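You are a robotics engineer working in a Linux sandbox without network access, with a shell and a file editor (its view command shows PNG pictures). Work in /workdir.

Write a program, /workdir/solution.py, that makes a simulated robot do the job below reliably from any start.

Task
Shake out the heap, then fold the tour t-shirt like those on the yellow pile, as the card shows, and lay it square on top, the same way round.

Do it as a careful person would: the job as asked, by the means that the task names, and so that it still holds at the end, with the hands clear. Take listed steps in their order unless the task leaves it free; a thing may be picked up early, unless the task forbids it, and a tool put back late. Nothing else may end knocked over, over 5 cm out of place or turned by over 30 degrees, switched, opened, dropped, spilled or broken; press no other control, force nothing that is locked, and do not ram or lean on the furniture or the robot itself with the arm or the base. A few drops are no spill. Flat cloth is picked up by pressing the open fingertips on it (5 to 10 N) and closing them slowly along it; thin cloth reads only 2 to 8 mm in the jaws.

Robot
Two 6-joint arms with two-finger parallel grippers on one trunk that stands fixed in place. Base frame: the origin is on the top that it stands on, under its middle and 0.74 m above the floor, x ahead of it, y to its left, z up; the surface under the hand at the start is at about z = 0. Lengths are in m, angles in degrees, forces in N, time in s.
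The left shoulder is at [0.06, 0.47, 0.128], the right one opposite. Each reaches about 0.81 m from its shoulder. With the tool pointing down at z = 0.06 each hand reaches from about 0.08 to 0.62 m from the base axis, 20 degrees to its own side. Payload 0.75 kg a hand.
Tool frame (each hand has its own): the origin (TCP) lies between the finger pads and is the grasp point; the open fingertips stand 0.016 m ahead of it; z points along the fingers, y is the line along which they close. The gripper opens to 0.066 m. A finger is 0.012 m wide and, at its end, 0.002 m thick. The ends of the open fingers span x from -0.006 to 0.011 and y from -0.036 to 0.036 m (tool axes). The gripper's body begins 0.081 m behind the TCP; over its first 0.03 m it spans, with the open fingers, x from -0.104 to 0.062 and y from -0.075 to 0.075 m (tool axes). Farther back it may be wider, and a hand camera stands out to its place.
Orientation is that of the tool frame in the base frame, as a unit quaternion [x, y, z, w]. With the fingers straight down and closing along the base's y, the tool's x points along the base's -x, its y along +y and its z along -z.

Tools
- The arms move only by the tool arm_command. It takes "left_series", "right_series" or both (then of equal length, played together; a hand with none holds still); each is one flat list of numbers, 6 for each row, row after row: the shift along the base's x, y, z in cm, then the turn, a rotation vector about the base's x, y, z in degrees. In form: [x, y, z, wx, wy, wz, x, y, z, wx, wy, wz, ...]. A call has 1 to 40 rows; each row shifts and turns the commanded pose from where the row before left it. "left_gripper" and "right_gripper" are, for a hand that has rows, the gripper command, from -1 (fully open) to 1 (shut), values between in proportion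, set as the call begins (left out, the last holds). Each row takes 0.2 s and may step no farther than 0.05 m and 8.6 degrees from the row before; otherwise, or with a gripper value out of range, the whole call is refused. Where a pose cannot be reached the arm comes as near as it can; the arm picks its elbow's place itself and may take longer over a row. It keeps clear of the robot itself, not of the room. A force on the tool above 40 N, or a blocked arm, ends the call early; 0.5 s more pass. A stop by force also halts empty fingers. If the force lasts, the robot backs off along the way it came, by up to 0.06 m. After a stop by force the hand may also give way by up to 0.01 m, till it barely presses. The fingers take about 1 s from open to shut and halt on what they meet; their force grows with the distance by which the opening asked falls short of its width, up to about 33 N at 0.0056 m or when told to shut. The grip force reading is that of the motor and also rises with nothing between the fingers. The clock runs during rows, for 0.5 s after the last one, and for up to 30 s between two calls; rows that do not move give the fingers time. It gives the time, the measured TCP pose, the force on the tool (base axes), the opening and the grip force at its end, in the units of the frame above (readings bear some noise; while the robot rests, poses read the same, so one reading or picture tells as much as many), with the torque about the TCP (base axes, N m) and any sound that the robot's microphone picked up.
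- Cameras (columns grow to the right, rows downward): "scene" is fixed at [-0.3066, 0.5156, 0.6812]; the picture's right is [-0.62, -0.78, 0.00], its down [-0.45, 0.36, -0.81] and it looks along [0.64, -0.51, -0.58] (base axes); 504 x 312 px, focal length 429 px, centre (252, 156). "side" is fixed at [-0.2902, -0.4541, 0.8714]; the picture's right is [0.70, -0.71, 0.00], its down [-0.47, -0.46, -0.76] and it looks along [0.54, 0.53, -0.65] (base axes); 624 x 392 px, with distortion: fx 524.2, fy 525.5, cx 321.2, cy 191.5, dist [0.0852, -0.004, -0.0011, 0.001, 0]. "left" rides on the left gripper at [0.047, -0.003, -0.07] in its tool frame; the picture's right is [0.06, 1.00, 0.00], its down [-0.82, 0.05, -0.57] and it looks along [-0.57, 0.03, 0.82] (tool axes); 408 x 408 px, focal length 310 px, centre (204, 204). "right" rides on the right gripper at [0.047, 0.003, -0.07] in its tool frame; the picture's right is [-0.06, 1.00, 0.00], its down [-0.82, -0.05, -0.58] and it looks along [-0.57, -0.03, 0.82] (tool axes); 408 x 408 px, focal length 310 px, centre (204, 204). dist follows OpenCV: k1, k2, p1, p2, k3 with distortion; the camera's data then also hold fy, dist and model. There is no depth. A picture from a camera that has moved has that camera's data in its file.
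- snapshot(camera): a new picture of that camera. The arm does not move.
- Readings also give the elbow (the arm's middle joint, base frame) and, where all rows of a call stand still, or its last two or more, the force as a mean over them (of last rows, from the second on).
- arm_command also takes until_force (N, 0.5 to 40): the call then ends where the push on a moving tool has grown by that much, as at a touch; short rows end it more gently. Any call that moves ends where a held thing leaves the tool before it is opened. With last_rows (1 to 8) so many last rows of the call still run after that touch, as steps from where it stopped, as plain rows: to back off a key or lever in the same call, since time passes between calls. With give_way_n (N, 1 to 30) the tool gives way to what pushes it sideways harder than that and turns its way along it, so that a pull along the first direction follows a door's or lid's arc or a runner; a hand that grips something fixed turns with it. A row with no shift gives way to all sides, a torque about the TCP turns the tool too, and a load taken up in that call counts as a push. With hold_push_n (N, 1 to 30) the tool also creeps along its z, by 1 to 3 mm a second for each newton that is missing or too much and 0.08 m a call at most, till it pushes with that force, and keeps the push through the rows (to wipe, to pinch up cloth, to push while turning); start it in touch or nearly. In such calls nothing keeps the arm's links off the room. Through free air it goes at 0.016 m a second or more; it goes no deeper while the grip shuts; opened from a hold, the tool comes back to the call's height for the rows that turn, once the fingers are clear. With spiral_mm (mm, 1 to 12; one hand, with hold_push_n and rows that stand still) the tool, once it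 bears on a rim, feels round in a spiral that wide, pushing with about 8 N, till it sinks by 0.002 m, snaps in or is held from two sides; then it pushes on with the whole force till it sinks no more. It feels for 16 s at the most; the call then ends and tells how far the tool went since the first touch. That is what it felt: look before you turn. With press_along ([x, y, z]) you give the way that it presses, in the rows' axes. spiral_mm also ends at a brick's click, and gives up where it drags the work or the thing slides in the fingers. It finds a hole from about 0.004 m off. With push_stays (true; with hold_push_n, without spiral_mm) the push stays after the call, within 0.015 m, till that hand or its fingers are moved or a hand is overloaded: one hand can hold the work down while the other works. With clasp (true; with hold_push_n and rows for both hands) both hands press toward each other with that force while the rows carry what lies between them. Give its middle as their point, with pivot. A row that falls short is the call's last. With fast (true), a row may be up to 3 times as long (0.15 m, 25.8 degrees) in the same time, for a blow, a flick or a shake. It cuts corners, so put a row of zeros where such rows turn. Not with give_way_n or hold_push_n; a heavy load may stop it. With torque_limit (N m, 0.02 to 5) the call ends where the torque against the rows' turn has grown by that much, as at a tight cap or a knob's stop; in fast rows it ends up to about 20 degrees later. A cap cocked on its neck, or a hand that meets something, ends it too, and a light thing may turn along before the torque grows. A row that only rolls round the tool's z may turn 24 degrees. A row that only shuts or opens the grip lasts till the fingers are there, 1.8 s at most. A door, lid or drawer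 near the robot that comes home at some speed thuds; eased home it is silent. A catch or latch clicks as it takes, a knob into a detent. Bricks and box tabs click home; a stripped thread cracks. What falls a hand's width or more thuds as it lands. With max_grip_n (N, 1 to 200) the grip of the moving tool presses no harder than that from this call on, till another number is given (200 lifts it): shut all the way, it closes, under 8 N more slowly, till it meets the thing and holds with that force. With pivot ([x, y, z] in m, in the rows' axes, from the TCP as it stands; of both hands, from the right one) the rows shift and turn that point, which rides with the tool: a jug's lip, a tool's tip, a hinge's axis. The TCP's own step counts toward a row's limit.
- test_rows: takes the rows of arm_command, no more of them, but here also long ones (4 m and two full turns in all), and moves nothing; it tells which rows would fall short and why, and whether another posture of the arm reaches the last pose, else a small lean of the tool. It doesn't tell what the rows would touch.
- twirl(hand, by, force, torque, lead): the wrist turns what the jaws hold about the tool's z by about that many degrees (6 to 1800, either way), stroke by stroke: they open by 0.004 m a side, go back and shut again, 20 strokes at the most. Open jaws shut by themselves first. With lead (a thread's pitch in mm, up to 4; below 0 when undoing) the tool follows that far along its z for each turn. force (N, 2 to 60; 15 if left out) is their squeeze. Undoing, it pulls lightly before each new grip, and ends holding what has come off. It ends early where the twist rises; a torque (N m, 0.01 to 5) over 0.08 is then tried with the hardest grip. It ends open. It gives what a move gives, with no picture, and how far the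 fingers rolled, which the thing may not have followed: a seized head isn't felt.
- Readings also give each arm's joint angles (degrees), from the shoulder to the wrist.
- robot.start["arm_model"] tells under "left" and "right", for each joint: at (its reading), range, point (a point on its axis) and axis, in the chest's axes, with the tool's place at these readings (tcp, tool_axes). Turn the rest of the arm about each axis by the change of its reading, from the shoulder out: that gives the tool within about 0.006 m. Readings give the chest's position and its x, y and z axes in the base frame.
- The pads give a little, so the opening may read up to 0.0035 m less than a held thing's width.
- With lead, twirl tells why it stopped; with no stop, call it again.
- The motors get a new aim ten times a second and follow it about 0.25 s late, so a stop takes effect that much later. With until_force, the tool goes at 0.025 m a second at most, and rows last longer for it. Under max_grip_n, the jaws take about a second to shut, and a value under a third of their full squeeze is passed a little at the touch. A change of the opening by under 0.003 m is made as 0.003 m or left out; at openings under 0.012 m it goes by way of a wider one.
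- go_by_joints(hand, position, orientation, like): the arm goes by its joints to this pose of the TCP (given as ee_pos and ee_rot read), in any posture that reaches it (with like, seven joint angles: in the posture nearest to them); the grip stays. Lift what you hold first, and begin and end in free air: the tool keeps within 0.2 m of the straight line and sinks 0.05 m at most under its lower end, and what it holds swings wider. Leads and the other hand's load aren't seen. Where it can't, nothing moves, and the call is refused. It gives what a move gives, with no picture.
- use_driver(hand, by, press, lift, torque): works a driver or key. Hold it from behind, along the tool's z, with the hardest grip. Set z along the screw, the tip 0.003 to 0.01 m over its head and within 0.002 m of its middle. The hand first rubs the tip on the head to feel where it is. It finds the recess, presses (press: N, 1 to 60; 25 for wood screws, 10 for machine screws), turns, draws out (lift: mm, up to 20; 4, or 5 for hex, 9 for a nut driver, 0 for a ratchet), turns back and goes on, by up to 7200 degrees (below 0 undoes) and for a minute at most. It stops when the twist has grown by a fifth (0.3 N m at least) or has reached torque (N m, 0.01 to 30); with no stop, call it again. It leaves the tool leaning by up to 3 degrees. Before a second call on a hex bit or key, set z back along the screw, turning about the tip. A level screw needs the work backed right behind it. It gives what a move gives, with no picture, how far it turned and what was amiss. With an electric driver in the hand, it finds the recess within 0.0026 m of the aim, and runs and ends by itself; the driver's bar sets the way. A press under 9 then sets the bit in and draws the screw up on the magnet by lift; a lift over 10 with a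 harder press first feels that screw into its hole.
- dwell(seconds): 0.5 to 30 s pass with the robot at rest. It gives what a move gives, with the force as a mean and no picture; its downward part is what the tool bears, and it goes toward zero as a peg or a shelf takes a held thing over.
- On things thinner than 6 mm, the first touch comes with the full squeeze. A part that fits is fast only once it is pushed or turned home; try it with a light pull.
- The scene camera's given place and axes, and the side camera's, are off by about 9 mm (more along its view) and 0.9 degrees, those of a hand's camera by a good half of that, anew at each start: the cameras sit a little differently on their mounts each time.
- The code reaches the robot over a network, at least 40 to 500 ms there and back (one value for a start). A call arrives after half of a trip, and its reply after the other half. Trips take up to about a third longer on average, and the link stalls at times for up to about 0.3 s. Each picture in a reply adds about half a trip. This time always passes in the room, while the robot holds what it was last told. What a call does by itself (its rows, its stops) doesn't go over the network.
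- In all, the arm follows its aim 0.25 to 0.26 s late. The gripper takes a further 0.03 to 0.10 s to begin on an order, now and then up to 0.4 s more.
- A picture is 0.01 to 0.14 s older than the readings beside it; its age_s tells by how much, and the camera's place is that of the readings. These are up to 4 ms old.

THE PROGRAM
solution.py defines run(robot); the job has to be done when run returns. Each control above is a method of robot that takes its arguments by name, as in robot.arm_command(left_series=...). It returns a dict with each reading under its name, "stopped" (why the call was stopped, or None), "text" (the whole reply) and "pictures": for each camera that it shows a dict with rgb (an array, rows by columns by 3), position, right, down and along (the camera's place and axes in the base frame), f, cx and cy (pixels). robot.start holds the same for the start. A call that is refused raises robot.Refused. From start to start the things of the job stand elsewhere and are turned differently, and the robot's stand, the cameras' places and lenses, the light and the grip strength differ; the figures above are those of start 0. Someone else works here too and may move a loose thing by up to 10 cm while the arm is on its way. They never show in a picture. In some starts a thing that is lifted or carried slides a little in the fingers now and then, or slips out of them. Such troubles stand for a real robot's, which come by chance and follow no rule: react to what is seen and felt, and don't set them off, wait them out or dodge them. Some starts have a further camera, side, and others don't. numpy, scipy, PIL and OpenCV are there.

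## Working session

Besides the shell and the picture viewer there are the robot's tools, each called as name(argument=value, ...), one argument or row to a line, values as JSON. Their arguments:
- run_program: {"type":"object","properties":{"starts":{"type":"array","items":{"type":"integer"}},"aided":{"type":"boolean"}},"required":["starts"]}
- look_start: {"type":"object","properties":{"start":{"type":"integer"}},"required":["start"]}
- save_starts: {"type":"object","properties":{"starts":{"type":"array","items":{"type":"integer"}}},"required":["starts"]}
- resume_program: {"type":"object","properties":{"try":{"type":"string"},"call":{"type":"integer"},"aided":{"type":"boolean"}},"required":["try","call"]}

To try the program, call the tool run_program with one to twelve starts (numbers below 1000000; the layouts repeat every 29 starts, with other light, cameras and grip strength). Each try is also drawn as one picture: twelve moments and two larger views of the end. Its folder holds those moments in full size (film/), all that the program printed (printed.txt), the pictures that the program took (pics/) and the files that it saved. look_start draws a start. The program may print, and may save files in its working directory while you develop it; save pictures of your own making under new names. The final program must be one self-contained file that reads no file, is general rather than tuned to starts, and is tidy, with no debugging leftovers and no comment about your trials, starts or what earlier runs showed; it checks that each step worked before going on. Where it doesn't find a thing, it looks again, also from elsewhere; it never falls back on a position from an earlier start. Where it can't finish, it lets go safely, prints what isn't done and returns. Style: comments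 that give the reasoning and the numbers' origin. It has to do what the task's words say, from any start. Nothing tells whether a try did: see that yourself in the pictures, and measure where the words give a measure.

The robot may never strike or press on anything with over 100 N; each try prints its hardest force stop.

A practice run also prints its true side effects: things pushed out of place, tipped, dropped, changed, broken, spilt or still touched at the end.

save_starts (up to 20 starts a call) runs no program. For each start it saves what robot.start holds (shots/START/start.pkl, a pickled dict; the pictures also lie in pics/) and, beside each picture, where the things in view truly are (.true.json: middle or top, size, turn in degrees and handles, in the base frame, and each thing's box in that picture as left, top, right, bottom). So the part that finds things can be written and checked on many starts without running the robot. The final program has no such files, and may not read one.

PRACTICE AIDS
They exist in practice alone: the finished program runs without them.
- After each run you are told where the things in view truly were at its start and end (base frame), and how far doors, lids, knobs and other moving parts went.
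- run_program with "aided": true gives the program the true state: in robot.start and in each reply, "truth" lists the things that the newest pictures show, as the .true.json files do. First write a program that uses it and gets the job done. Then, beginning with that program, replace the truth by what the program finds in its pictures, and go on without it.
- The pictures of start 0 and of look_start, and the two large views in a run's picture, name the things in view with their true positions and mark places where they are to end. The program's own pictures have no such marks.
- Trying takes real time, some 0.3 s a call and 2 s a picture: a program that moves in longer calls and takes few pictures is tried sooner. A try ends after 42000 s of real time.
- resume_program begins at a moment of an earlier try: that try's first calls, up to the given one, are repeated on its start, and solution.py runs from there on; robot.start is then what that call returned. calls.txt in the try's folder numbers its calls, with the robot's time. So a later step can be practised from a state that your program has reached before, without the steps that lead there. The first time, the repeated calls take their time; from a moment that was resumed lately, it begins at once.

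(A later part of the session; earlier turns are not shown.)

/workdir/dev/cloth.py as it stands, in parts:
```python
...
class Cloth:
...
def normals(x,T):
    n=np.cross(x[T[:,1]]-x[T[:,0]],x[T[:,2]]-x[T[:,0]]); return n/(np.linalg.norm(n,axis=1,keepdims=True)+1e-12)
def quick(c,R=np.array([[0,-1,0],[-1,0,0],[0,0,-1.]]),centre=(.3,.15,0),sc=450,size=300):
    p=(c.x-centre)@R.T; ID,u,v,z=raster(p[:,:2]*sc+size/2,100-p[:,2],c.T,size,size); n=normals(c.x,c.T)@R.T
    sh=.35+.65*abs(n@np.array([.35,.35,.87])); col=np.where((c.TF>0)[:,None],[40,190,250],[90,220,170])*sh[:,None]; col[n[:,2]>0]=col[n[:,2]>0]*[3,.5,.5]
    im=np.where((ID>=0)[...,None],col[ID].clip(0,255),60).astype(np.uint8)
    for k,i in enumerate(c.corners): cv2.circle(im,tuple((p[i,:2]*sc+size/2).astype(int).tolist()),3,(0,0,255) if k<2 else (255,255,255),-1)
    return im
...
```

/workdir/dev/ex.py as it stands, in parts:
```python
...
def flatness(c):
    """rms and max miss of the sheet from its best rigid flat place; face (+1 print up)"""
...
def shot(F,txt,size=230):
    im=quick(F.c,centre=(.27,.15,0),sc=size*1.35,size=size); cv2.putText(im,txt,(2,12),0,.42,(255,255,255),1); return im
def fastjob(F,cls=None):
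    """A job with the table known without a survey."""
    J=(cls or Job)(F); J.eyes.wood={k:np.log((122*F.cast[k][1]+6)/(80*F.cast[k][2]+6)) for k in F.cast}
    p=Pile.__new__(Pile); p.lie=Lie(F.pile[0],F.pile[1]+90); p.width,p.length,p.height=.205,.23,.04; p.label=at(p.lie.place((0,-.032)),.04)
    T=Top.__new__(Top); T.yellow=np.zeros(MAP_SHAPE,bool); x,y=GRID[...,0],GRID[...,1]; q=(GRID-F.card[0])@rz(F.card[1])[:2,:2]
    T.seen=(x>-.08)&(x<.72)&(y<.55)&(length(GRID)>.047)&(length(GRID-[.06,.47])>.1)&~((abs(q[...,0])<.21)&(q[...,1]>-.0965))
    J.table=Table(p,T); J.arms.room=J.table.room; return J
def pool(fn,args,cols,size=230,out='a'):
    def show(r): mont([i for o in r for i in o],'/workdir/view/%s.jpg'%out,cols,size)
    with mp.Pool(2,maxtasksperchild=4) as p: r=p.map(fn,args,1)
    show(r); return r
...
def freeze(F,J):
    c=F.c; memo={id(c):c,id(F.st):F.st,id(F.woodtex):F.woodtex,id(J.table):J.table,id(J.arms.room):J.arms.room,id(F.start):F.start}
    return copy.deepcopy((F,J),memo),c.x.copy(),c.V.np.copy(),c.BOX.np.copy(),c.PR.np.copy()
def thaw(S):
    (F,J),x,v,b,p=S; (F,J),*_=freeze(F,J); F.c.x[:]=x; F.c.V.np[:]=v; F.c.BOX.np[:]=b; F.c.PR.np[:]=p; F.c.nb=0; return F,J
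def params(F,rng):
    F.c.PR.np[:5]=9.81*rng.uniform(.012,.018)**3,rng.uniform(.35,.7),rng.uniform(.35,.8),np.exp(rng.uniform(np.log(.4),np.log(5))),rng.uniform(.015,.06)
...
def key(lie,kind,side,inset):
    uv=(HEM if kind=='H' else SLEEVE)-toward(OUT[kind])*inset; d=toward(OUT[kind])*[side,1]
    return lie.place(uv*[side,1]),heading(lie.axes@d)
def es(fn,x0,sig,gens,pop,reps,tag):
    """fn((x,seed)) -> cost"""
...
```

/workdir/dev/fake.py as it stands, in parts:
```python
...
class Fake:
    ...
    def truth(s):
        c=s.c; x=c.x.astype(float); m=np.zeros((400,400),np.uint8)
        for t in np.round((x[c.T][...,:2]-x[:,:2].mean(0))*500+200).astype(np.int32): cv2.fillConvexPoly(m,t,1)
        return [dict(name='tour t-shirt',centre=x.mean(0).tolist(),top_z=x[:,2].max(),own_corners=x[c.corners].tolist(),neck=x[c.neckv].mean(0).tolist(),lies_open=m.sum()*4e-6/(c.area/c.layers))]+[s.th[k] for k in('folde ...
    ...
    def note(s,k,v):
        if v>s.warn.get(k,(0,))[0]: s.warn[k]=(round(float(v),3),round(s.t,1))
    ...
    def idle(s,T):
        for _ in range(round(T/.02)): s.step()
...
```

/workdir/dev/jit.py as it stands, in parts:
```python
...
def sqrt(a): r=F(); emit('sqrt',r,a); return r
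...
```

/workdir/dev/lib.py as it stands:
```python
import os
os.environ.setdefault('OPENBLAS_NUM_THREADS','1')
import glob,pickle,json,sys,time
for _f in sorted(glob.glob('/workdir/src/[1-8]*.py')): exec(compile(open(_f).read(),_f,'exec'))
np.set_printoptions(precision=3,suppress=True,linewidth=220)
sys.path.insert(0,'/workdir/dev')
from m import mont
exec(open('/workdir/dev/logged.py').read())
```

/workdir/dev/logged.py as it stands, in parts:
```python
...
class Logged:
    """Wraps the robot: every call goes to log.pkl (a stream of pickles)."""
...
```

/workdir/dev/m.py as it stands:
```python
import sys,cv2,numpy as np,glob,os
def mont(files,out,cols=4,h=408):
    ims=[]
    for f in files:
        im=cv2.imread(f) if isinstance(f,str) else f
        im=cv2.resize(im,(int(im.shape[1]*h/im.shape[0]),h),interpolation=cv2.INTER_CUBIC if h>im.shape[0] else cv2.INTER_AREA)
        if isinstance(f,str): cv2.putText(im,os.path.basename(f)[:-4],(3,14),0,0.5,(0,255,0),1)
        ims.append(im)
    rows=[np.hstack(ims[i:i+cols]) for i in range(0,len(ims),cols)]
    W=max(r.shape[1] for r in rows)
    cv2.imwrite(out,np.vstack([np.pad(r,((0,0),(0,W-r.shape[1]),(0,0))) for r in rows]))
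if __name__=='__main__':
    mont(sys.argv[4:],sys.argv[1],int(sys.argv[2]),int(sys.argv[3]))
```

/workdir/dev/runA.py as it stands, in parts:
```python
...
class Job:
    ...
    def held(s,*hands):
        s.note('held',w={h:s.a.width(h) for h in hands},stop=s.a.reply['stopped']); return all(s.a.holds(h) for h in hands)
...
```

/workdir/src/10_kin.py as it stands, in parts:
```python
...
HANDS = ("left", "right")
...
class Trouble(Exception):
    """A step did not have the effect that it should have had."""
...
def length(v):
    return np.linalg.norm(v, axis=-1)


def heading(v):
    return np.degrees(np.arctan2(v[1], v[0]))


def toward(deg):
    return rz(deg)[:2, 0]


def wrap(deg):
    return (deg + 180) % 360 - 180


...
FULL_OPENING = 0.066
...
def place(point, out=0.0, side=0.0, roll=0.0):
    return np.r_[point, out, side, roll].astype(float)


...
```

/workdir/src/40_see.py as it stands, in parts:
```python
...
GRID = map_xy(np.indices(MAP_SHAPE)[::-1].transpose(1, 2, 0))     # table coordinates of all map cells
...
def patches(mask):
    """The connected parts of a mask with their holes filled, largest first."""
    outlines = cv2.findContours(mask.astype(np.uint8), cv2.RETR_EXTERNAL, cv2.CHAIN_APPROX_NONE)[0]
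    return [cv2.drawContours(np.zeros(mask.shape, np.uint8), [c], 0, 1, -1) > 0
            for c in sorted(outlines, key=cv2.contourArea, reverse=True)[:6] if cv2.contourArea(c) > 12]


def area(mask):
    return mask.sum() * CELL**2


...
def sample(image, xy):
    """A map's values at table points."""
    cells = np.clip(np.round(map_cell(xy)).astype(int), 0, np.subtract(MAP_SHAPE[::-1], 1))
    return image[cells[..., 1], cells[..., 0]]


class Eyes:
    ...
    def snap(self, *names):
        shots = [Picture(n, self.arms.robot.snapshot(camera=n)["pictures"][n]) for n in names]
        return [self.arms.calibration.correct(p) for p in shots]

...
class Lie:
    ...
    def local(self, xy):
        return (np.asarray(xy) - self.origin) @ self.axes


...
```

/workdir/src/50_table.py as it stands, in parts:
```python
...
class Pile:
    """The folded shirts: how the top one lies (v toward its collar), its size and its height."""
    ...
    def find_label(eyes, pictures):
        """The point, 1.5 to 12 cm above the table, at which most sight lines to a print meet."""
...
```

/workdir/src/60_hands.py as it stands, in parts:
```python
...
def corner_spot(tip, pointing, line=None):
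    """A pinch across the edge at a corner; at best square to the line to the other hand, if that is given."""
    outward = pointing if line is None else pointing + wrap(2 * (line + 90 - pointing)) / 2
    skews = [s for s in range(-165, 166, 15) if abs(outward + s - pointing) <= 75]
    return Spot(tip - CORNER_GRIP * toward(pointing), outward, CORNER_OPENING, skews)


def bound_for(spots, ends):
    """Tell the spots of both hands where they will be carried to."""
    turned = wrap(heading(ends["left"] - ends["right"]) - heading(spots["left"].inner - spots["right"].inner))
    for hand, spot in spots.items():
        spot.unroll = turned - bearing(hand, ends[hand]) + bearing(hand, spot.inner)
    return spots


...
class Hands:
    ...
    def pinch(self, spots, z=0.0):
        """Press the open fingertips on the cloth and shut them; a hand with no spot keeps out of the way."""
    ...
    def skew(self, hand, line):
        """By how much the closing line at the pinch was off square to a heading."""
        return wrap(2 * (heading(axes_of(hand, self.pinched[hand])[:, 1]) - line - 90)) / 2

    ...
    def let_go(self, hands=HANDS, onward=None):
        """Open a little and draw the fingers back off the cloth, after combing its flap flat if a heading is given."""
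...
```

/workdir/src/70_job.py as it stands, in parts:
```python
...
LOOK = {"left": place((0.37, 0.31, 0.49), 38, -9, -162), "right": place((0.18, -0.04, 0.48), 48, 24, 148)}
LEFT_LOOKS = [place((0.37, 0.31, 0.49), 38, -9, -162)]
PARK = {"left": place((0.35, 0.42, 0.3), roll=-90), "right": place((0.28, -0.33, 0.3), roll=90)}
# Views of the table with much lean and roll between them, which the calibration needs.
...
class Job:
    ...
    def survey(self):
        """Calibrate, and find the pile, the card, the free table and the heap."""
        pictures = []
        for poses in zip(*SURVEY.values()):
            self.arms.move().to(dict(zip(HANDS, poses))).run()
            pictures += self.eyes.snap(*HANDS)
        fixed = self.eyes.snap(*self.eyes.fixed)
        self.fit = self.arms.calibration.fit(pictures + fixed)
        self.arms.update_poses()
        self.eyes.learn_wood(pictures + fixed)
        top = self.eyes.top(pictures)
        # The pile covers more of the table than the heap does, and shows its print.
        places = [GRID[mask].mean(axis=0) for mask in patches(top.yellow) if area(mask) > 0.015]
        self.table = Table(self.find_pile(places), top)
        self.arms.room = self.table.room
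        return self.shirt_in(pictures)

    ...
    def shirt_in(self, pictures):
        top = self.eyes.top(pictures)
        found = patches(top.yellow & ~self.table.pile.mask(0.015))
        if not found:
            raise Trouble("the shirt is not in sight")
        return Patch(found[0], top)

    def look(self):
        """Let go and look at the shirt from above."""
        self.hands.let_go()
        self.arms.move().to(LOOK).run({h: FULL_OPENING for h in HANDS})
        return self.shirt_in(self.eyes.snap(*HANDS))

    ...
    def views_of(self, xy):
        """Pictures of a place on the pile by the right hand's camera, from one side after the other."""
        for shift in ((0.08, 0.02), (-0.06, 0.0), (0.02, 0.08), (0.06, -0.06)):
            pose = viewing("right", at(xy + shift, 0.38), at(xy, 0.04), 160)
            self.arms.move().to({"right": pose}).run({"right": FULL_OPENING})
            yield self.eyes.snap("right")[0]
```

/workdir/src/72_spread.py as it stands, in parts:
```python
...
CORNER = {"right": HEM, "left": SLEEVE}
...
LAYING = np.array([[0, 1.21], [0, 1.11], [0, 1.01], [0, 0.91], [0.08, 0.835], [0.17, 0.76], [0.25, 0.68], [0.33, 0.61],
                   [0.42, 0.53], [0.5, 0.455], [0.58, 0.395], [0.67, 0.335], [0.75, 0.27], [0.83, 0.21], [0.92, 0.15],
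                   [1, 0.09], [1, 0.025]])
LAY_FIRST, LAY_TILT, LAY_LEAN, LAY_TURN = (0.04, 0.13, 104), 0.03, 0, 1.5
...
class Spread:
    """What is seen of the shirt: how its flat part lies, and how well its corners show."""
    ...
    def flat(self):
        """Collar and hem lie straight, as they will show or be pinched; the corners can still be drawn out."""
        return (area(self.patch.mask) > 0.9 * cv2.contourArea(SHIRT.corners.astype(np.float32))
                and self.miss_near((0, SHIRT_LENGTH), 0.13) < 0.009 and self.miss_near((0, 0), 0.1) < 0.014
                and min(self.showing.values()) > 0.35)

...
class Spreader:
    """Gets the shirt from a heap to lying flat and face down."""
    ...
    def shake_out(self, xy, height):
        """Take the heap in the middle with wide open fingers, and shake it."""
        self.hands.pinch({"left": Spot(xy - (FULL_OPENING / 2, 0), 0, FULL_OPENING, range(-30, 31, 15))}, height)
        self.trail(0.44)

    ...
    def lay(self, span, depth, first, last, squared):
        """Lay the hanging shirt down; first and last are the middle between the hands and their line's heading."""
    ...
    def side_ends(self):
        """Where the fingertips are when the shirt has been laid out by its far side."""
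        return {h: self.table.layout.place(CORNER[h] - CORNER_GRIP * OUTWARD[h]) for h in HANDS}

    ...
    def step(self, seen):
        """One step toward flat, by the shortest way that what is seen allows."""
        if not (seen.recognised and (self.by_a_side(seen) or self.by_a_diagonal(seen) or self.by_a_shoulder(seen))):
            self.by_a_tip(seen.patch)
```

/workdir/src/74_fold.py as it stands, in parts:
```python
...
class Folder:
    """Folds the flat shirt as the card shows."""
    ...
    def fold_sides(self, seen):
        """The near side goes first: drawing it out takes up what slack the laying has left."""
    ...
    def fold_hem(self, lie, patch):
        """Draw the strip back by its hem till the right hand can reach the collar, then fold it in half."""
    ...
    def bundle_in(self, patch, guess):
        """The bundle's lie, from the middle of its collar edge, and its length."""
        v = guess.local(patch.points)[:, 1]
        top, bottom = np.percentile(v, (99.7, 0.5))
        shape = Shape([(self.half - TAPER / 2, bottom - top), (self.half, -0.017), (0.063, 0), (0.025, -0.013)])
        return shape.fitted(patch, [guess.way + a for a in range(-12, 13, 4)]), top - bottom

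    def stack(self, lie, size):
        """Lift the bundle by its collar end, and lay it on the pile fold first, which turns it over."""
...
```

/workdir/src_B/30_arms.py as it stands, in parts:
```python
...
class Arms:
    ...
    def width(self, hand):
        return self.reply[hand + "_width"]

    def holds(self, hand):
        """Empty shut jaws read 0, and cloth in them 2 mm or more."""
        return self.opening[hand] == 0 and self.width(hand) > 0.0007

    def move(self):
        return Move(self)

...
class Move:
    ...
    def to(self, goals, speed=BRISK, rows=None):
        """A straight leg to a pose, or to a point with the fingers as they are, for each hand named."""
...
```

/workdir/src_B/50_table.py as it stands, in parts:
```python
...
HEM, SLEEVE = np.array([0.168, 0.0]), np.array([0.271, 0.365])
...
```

```bash
cd /workdir; python3 - <<'E'
p='/workdir/src/70_job.py'; s=open(p).read()
s=s.replace('''LEFT_LOOKS = [place((0.37, 0.31, 0.49), 38, -9, -162)]
''','''LEFT_LOOK = place((0.22, 0.26, 0.55), 46, -18, -153)      # the most that the left one sees alone
''')
s=s.replace('''        pictures = []
        for pose in LEFT_LOOKS:
            self.arms.move().to({"left": pose}).run({"left": FULL_OPENING})
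            pictures += self.eyes.snap("left")
        return self.shirt_in(pictures + self.eyes.snap(*self.eyes.fixed))
''','''        self.arms.move().to({"left": LEFT_LOOK}).run({"left": FULL_OPENING})
        return self.shirt_in(self.eyes.snap("left", *self.eyes.fixed))
''')
open(p,'w').write(s)
E
cat > src/76_run.py <<'E'
# -------------------------------------------------------------- all in turn

MOST_SECONDS = 900


def on_pile(job):
    """How the shirt lies on the pile: its print's offset from the pile's own, and by how much it sticks out."""
    pile, pictures = job.table.pile, []
    job.arms.move().to({"left": PARK["left"]}).run()
    for picture in job.views_of(pile.lie.origin):
        pictures.append(picture)
        try:
            label = Pile.find_label(job.eyes, pictures)
            break
        except Trouble:
            continue
    else:
        raise Trouble("the print does not show on top")
    top = job.eyes.top(pictures, label[2] - 0.005)
    u, v = abs(pile.lie.local(GRID[next(m for m in patches(top.yellow) if sample(m, label))])).max(axis=0)
    return np.r_[pile.lie.local(label[:2]) - pile.lie.local(pile.label[:2]), label[2] - pile.height,
                 u - pile.width / 2, v - pile.length / 2]
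E
cd dev; cat > goC.py <<'E'
def profile(x):
    x1,y1,th1,z1,k2,z2,T2,k3,z3,T3,T4,tilt,zend,lean,tn=x
    W=np.array([[0,z1],[k2,z2],[k3,z3],[1,np.clip(zend,.012,.1)]]); W[:,1]=np.clip(W[:,1],.012,.56)/.439; T=np.r_[0,np.cumsum(np.maximum([T2,T3,T4],.2))]
    return dict(LAYING=np.array([[np.interp(t,T,c) for c in W.T] for t in np.arange(0,T[-1]+.19,.2)]+[[1,.025]]),LAY_FIRST=(x1,y1,th1),LAY_TILT=tilt,LAY_LEAN=lean,LAY_TURN=tn)
LANES={}
def watch(J,R):
    """notes and extra pictures"""
    H,A,E=J.hands,J.arms,J.eyes; pinch,let_go,look,past=H.pinch,H.let_go,J.look,J.look_past_right_hand
    def pinch2(spots,z=0.):
        R.note('spots',spots={h:vars(s) for h,s in spots.items()},z=z)
        try: pinch(spots,z)
        finally: R.note('pinch',w={h:A.width(h) for h in spots},pose=dict(A.pose))
        if J.stage!='spread': E.snap(*spots)
    def let_go2(hs=HANDS,onward=None):
        if any(A.holds(h) for h in HANDS):
            R.note('release',w={h:A.width(h) for h in HANDS},pose=dict(A.pose)); E.snap(*(HANDS if onward is not None or J.stage!='spread' else ()),*E.fixed[-1:])
        let_go(hs,onward)
    def look2():
        p=look(); E.snap(*E.fixed[-1:]); R.note('look',J.stage,truth=R.truth.get('tour t-shirt')); return p
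    def past2():
        p=past(); R.note('look','keep',truth=R.truth.get('tour t-shirt')); return p
    H.pinch,H.let_go,J.look,J.look_past_right_hand=pinch2,let_go2,look2,past2
    init=Spread.__init__
    def init2(s,*a):
        init(s,*a); R.note('spread',matched=s.matched,rec=s.recognised,up=s.face_up,lie=(s.lie.origin,s.lie.way),area=area(s.patch.mask),showing=s.showing,flat=s.flat())
    Spread.__init__=init2
    for k in('by_a_side','by_a_diagonal','by_a_shoulder','by_a_tip'):
        def w(s,x,f=getattr(Spreader,k),k=k): J.why=k[5:]; return f(s,x)
        setattr(Spreader,k,w)
    p3=H.pinch
    def pinch3(*a):
        if getattr(J,'why',0): R.note('say',J.why); J.why=0
        p3(*a)
    H.pinch=pinch3
    def dragged(s): E.snap(*E.fixed); R.note('look','drag' if J.stage=='hem' else 'hang',truth=R.truth.get('tour t-shirt'),pose=dict(A.pose))
    Folder.dragged=dragged
    fs,sm=Folder.fold_side,Folder.side_misses
    def fs2(s,seen,side): J.stage='side%d'%side; fs(s,seen,side)
    def sm2(s,*a): m=sm(s,*a); R.note('say',(m*1e3).round().astype(int).tolist()); return m
    Folder.fold_side,Folder.side_misses=fs2,sm2
def job(R,tmax=250):
    J=Job(R); J.stage='spread'; heap=J.survey(); p=J.table.pile; watch(J,R)
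    R.note('cal',fit=J.fit,errors=J.arms.calibration.errors,wood=J.eyes.wood)
    R.note('pile',origin=p.lie.origin,way=p.lie.way,size=(p.width,p.length,p.height),layout=(J.table.layout.origin,J.table.layout.way),truth=dict(R.truth),space=J.table.space.astype(np.float16))
    S,D=Spreader(J),Folder(J)
    for z in(.05,.03,.012):
        try: S.shake_out(heap.centre,z); break
        except Trouble as x: R.note('trouble',text=str(x)); heap=J.look()
    for k in range(30):
        try:
            J.stage='spread'; sp=Spread(J.look())
            if sp.face_up or not sp.flat() or abs(wrap(sp.lie.way-J.table.layout.way))>15:
                if R.t>tmax: return
                S.step(sp); continue
            if R.t>tmax+30: return
            S.progress=[]; lie,patch=D.fold_sides(sp); R.note('lie',lie=(lie.origin,lie.way))
            J.stage='hem'; g=D.fold_hem(lie,patch); patch=J.look(); lie,size=D.bundle_in(patch,g); R.note('lie',lie=(lie.origin,lie.way),size=size,guess=(g.origin,g.way)); R.note('say','size %.0f off %.0f'%(size*1e3,1e3*g.local(lie.origin)[1]))
            J.stage='stack'; D.stack(lie,size)
            try: R.note('say',(on_pile(J)*1e3).round().tolist())
            except Trouble as x: R.note('trouble',text=str(x))
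            J.eyes.snap(*J.eyes.fixed); R.note('look','end',truth=R.truth.get('tour t-shirt'))
            return
        except Trouble as x: R.note('trouble',text=str(x))
def run(robot):
    import traceback
    cv2.setNumThreads(1)
    R=Logged(robot); R.until=time.time()+140*60; V=LANES[int(os.getcwd().split('start')[-1].split('_')[0])]; globals().update(V); R.note('variant',V=V)
    try: job(R)
    except Exception: R.note('error',text=traceback.format_exc())
E
cat > o3.py <<'E'
from ex import *
import lib
exec(open('goC.py').read().split('LANES=')[0])
S={}; C=None; LAY=[0,1,2,3,8,11,21,28,4,5,6,18]; N=36
def hang(k):
    global C
    if k not in S:
        rng=np.random.default_rng(k); C=C or Cloth(); C.NC.np[1]=0; F=Fake(LAY[k%12],flat=((.27,-.05),90,1),cloth=C); F.check=lambda:0; F.aided=False; J=fastjob(F); L=J.table.layout; C.flat(L.origin,L.way,1); C.run(20); params(F,rng); H=J.hands; frm=(-1)**(k//2)
        K={'right':'H','left':'S'}; g={h:key(L,K[h],frm,.005) for h in HANDS}; P=Spreader(J); e=P.side_ends(); line=heading(g['left'][0]-g['right'][0])
        H.pinch(bound_for({h:corner_spot(g[h][0]+rng.normal(size=2)*.003,g[h][1]+rng.normal()*8,line) for h in HANDS},e)); l=e['left']-e['right']; J.span=length(l)+.006; J.last=(*(e['right']+l/2),heading(l))
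        P.hang(J.span,.439,1); S[k]=freeze(F,J)
    return thaw(S[k])
def cost(F,J):
    c=F.c; fr,mx,up,L=flatness(c); x=c.x.astype(float); u=c.uv*[up,1]; d=length(L.place(u)-x[:,:2]); held=np.minimum(length(u-HEM),length(u-SLEEVE))<.05
    w=np.where(held,0,np.where(abs(u[:,0])>.19,.4,np.where(u[:,1]>.4,2,1))); n=normals(x,c.T)[:,2]*up; under=((n<0)&(x[c.T,2].mean(1)<.006)&~held[c.T[:,0]]).mean()
    cost.hem=J.table.layout.local(x[np.argmin(length(u-HEM*(-1,1))),:2])-HEM*(-1,1)
    return np.sqrt(np.average(np.minimum(d,.06),weights=w)/.06)+.25*np.minimum(length(J.table.layout.place(u)-x[:,:2]),.1).mean()/.1+np.sqrt(under)
def fn(a):
    F,J=hang(a[1]%N); x=list(a[0]); V=profile(x[:6]+[.8]+x[6:8]+[1.2,1.2]+x[8:10]+[0]+x[10:]); vars(lib).update(V); r=np.array(x[:2])-.178*toward(x[2])
    Spreader(J).lay(J.span,.439,lib.LAY_FIRST,J.last,1); fn.FJ=F,J; return cost(F,J)+max(.09-length(r),0)*3+max(.05-r[0],0)*3
PC=[.04,.13,104,.53,0,.40,.5,.2,.03,.04,1.5]
SIG=[.015,.02,5,.02,.05,.03,.08,.03,.03,.012,.5]
if __name__=='__main__':
  if sys.argv[1]=='es': es(fn,eval(sys.argv[2]),SIG,int(sys.argv[3]),18,4,'')
  else:
    XS=eval(sys.argv[1])
    def one(k):
        o=[]
        for x in XS:
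            c=fn((x,k)); F,J=fn.FJ; J.hands.let_go(); o+=[(shot(F,'%d %.2f'%(k,c)),c,*cost.hem)]
        return o
    with mp.Pool(2) as p: r=p.map(one,range(24))
    print(np.array([[e[1:] for e in o] for o in r]).mean(0))
    mont([r[k][i][0] for i in range(len(XS)) for k in range(12)],'/workdir/view/a.jpg',12,150)
E
time python3 o3.py "[PC,[.04,.13,104,.5,0,.36,.5,.19,.1,.04,1.5],[.04,.13,104,.53,0,.33,.5,.18,.03,.04,1.5],[.04,.13,104,.5,0,.38,.5,.19,.12,.04,0.5]]"
```

```text
multiprocessing.pool.RemoteTraceback: 
"""
Traceback (most recent call last):
  File "/workdir/dev/o3.py", line 30, in one
    c=fn((x,k)); F,J=fn.FJ; J.hands.let_go(); o+=[(shot(F,'%d %.2f'%(k,c)),c,*cost.hem)]
  File "/workdir/dev/o3.py", line 19, in fn
    F,J=hang(a[1]%N); x=list(a[0]); V=profile(x[:6]+[.8]+x[6:8]+[1.2,1.2]+x[8:10]+[0]+x[10:]); vars(lib).update(V); r=np.array(x[:2])-.178*toward(x[2])
        ~~~~^^^^^^^^
  File "/workdir/dev/o3.py", line 10, in hang
    H.pinch(bound_for({h:corner_spot(g[h][0]+rng.normal(size=2)*.003,g[h][1]+rng.normal()*8,line) for h in HANDS},e)); l=e['left']-e['right']; J.span=length(l)+.006; J.last=(*(e['right']+l/2),heading(l))
    ~~~~~~~^^^^^^^^^^^^^^^^^^^^^^^^^^^^^^^^^^^^^^^^^^^^^^^^^^^^^^^^^^^^^^^^^^^^^^^^^^^^^^^^^^^^^^^^^^^^^^^^^^^^^^^^^^
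  File "/workdir/src/60_hands.py", line 101, in pinch
    self.check(*spots)
    ~~~~~~~~~~^^^^^^^^
  File "/workdir/src/60_hands.py", line 105, in check
    raise Trouble(self.arms.reply["stopped"] or "the cloth is not held")
lib.Trouble: the cloth is not held
"""

The above exception was the direct cause of the following exception:

Traceback (most recent call last):
  File "/workdir/dev/o3.py", line 32, in <module>
    with mp.Pool(2) as p: r=p.map(one,range(24))
                            ~~~~~^^^^^^^^^^^^^^^
lib.Trouble: the cloth is not held

real	2m8.026s
user	3m49.131s
sys	0m0.818s
```

View /workdir/view/a.jpg

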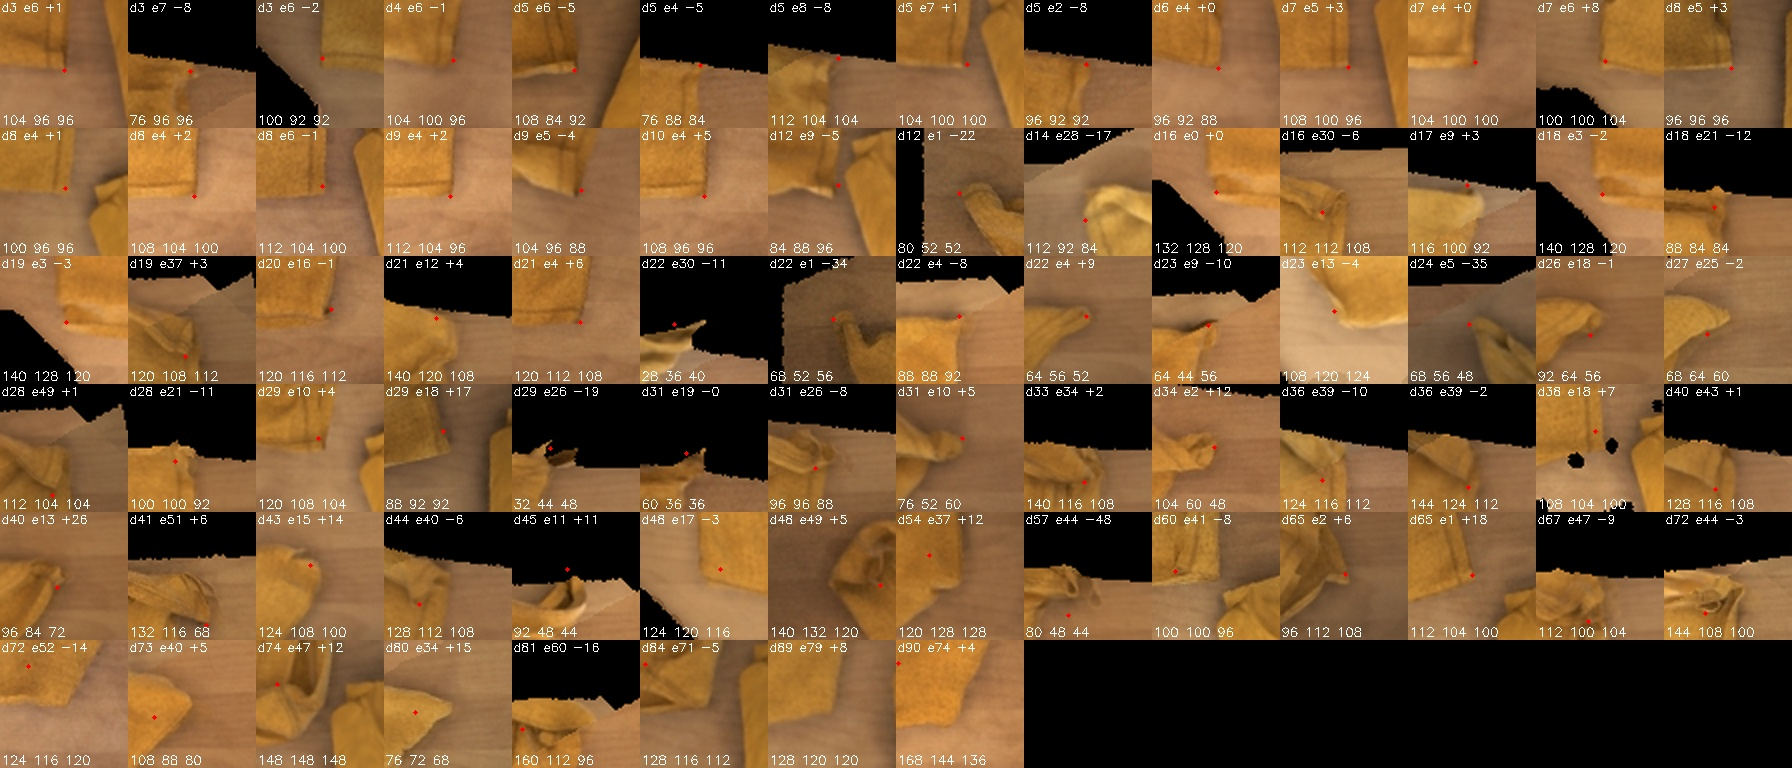

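```bash
cd /workdir/dev; python3 - <<'E'
s=open('o3.py').read()
s=s.replace("P=Spreader(J); e=","g={h:(C.x[np.argmin(length(C.uv-CORNER[h]*(frm,1))),:2]-.005*toward(g[h][1]),g[h][1]) for h in HANDS}; P=Spreader(J); e=")
s=s.replace("def cost(F,J):","_h=hang\ndef hang(k):\n    try: return _h(k)\n    except Trouble as x: print(k,x); S[k]=(hang(k+N),S[k+N])[1]; return thaw(S[k])\ndef cost(F,J):")
open('o3.py','w').write(s)
E
time python3 o3.py "[PC,[.04,.13,104,.5,0,.36,.5,.19,.1,.04,1.5],[.04,.13,104,.53,0,.33,.5,.18,.03,.04,1.5],[.04,.13,104,.5,0,.38,.5,.19,.12,.04,0.5]]"
```

```text
23 the cloth is not held
[[ 0.24   0.018 -0.02 ]
 [ 0.198  0.017  0.001]
 [ 0.233  0.015 -0.013]
 [ 0.248  0.028  0.005]]
real	2m6.580s
user	3m57.307s
sys	0m0.748s
```

View /workdir/view/a.jpg

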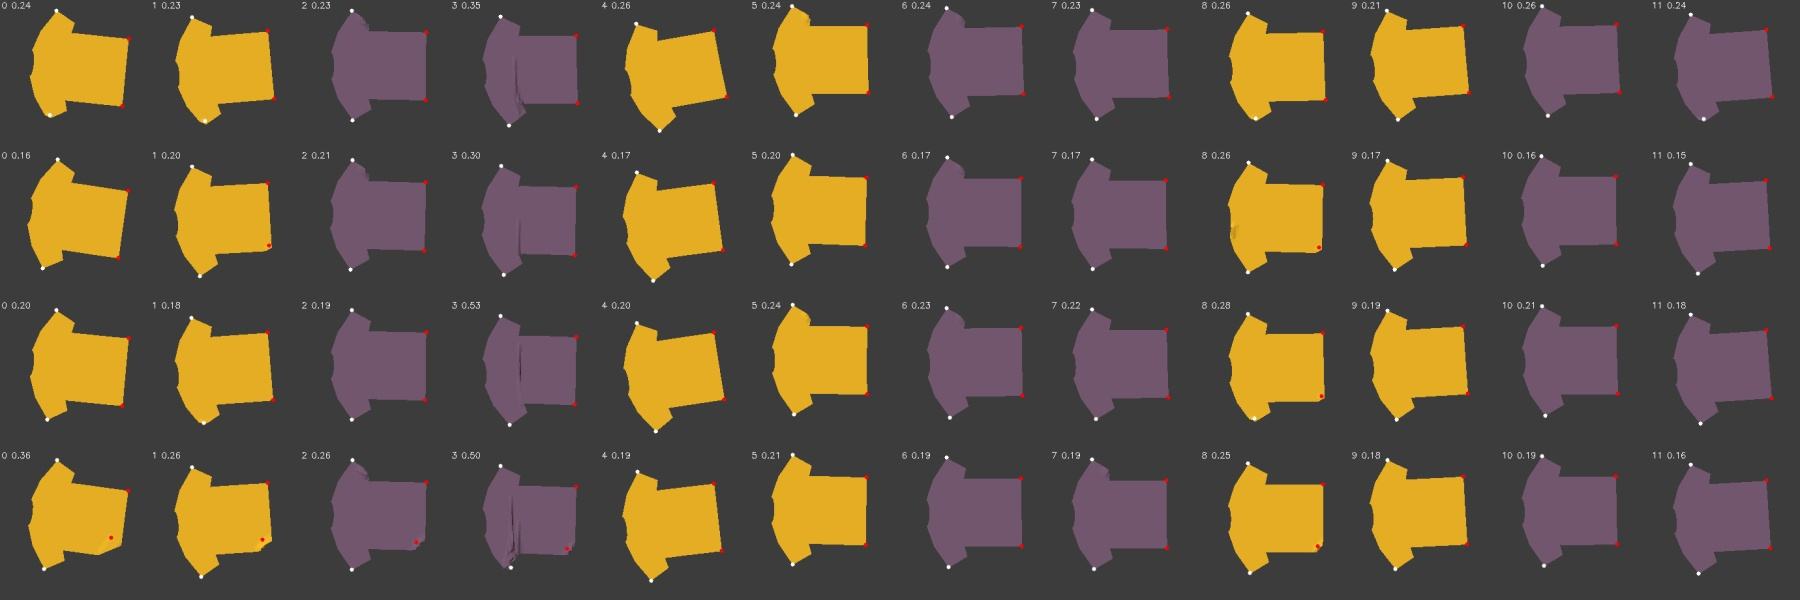

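```bash
cd /workdir/dev; cat > f1.py <<'E'
from ex import *
import lib
def one(a):
    n,V=a if isinstance(a,tuple) else (a,{}); old={k:getattr(lib,k) for k in V}; vars(lib).update(V)
    F=Fake(n%29,n//29,aided=False,flat=((.27,-.05),90,1)); J=fastjob(F); L=J.table.layout; F.c.flat(L.origin,L.way,-1); F.c.run(20); params(F,np.random.default_rng(n)); D=Folder(J); ims=[]; t0=time.time(); log=[]
    def rec(t): ims.append(cv2.resize(quick(F.c,centre=(*F.c.x[:,:2].mean(0),0),sc=420,size=240),(240,240))); cv2.putText(ims[-1],'%d %s'%(n,t),(2,12),0,.42,(255,255,255),1)
    pin=J.hands.pinch
    def pin2(sp,z=0):
        pin(sp,z); log.append('/'.join('%.0f,%.0f'%(J.hands.skew(h,sp[h].outward-90),length(J.arms.pose[h][3:5])) for h in sp))
    J.hands.pinch=pin2; sm=D.side_misses
    def sm2(*a): m=sm(*a); rec(' '.join('%.0f'%x for x in m*1e3)); return m
    D.side_misses=sm2
    try:
        lie,patch=D.fold_sides(Spread(J.look()))
        g=D.fold_hem(lie,patch); patch=J.look(); lie,size=D.bundle_in(patch,g); x=lie.local(F.c.x[:,:2]); rec('len %.0f off %.0f hem %.0f'%(size*1e3,g.local(lie.origin)[1]*1e3,1e3*x[F.c.uv[:,1]<.001,1].mean())); log.append('y%.2f'%g.origin[1])
        D.stack(lie,size); F.idle(.5); x=J.table.pile.lie.local(F.c.x[:,:2])*1e3; rec('u %.0f %.0f v %.0f %.0f z %.0f'%(x[:,0].min(),x[:,0].max(),x[:,1].min(),x[:,1].max(),F.c.x[:,2].max()*1e3)); log.append((on_pile(J)*1e3).round().astype(int).tolist())
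    except Exception as x: log.append([l.strip() for l in traceback.format_exc().split('\n')[-4:]] if not isinstance(x,Trouble) else x); rec('err')
    print(n,'t%.0f'%F.t,{k:v[0] for k,v in F.warn.items()},*log,flush=True); vars(lib).update(old); return (ims+[ims[0]*0]*4)[:4]
if __name__=='__main__': pool(one,eval(sys.argv[1]),12,160)
E
time python3 f1.py "[n for n in range(19)if n!=22]+[21,23,28]"
```

```text
0 t23 {'left short': 0.066, 'left limit': 9.514, 'overstretch': 0.196, 'left own base': 0.073, 'left jump': 305.0, 'left table': 0.049} 0,12/0,12 a corner of the shirt does not show
1 t45 {'overstretch': 0.188, 'left own base': 0.085, 'left table': 0.085, 'left limit': 27.952, 'left jump': 305.0, 'left short': 0.133} 0,0/0,0 0,0/0,6 a side is not folded along its line
2 t41 {'left short': 0.133, 'left limit': 31.733, 'left jump': 302.793, 'overstretch': 0.323, 'left own base': 0.081, 'left table': 0.098} 0,0/0,0 0,0/0,0 a side is not folded along its line
3 t42 {'overstretch': 0.203, 'left own base': 0.087, 'left table': 0.103, 'left limit': 33.015, 'left jump': 304.552, 'left short': 0.131} 0,0/0,0 -0,0/0,0 a side is not folded along its line
5 t20 {'left short': 0.175, 'left limit': 23.9, 'left jump': 300.0, 'overstretch': 0.231, 'left own base': 0.07, 'left table': 0.038} -0,12/-0,0 a side is not folded along its line
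4 t41 {'left short': 0.142, 'left limit': 43.118, 'left jump': 303.603, 'overstretch': 0.196, 'left own base': 0.086, 'left table': 0.088} 0,6/0,0 0,0/0,0 a side is not folded along its line
6 t20 {'left short': 0.029, 'left limit': 5.06, 'overstretch': 0.133, 'left own base': 0.074, 'left table': 0.037, 'left jump': 300.0} 0,12/0,0 a side is not folded along its line
7 t20 {'left short': 0.115, 'left limit': 17.687, 'left jump': 300.0, 'overstretch': 0.15, 'left own base': 0.072, 'left table': 0.044} 0,6/0,0 a side is not folded along its line
9 t21 {'left short': 0.079, 'left limit': 13.311, 'overstretch': 0.133, 'left own base': 0.074, 'left jump': 305.0, 'left table': 0.058} 0,12/-0,0 a corner of the shirt does not show
8 t41 {'overstretch': 0.186, 'left table': 0.089, 'left own base': 0.084, 'left short': 0.139, 'left limit': 33.213, 'left jump': 305.0} 0,0/0,0 0,0/-0,12 a side is not folded along its line
10 t21 {'left short': 0.08, 'left limit': 14.074, 'overstretch': 0.13, 'left own base': 0.075, 'left table': 0.059, 'left jump': 302.424} 0,12/-0,0 a side is not folded along its line
11 t22 {'left short': 0.027, 'left limit': 4.069, 'overstretch': 0.132, 'left own base': 0.074, 'left table': 0.053, 'left jump': 298.499} 0,12/0,0 a side is not folded along its line
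12 t44 {'overstretch': 0.191, 'left table': 0.085, 'left own base': 0.085, 'left jump': 295.668, 'left limit': 30.535, 'left short': 0.14} -0,0/0,0 0,0/0,0 a side is not folded along its line
13 t42 {'overstretch': 0.179, 'left own base': 0.09, 'left short': 0.152, 'left limit': 37.89, 'left table': 0.106, 'left jump': 305.0} 0,6/-0,0 0,0/-15,24 a side is not folded along its line
14 t20 {'left short': 0.041, 'left limit': 6.095, 'overstretch': 0.15, 'left table': 0.044, 'left own base': 0.075, 'left jump': 299.802} 0,6/0,0 a side is not folded along its line
15 t20 {'left short': 0.062, 'left limit': 8.936, 'overstretch': 0.132, 'left own base': 0.073, 'left table': 0.033, 'left jump': 4.409} 0,12/0,0 a side is not folded along its line
16 t21 {'left short': 0.137, 'left limit': 23.116, 'overstretch': 0.193, 'left own base': 0.072, 'left jump': 292.206, 'left table': 0.038} -0,12/-0,0 a side is not folded along its line
17 t20 {'left short': 0.06, 'left limit': 8.724, 'overstretch': 0.131, 'left own base': 0.069, 'left table': 0.035, 'left jump': 7.101} 0,12/0,0 a side is not folded along its line
21 t21 {'overstretch': 0.15, 'left limit': 18.114, 'left own base': 0.074, 'left short': 0.117, 'left table': 0.052, 'left jump': 305.0} 0,6/0,0 a side is not folded along its line
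18 t43 {'overstretch': 0.195, 'left limit': 29.754, 'left own base': 0.091, 'left table': 0.085, 'left short': 0.144, 'left jump': 292.494} 0,6/0,0 0,6/-15,6 a side is not folded along its line
23 t23 {'overstretch': 0.128, 'left table': 0.075, 'left own base': 0.077, 'left limit': 4.368, 'left jump': 305.0, 'left short': 0.025} 0,12/0,0 a corner of the shirt does not show
28 t21 {'left limit': 15.168, 'left short': 0.084, 'overstretch': 0.13, 'left own base': 0.075, 'left jump': 302.537, 'left table': 0.048} 0,12/0,0 a side is not folded along its line
real	0m56.688s
user	1m50.315s
sys	0m0.761s
```

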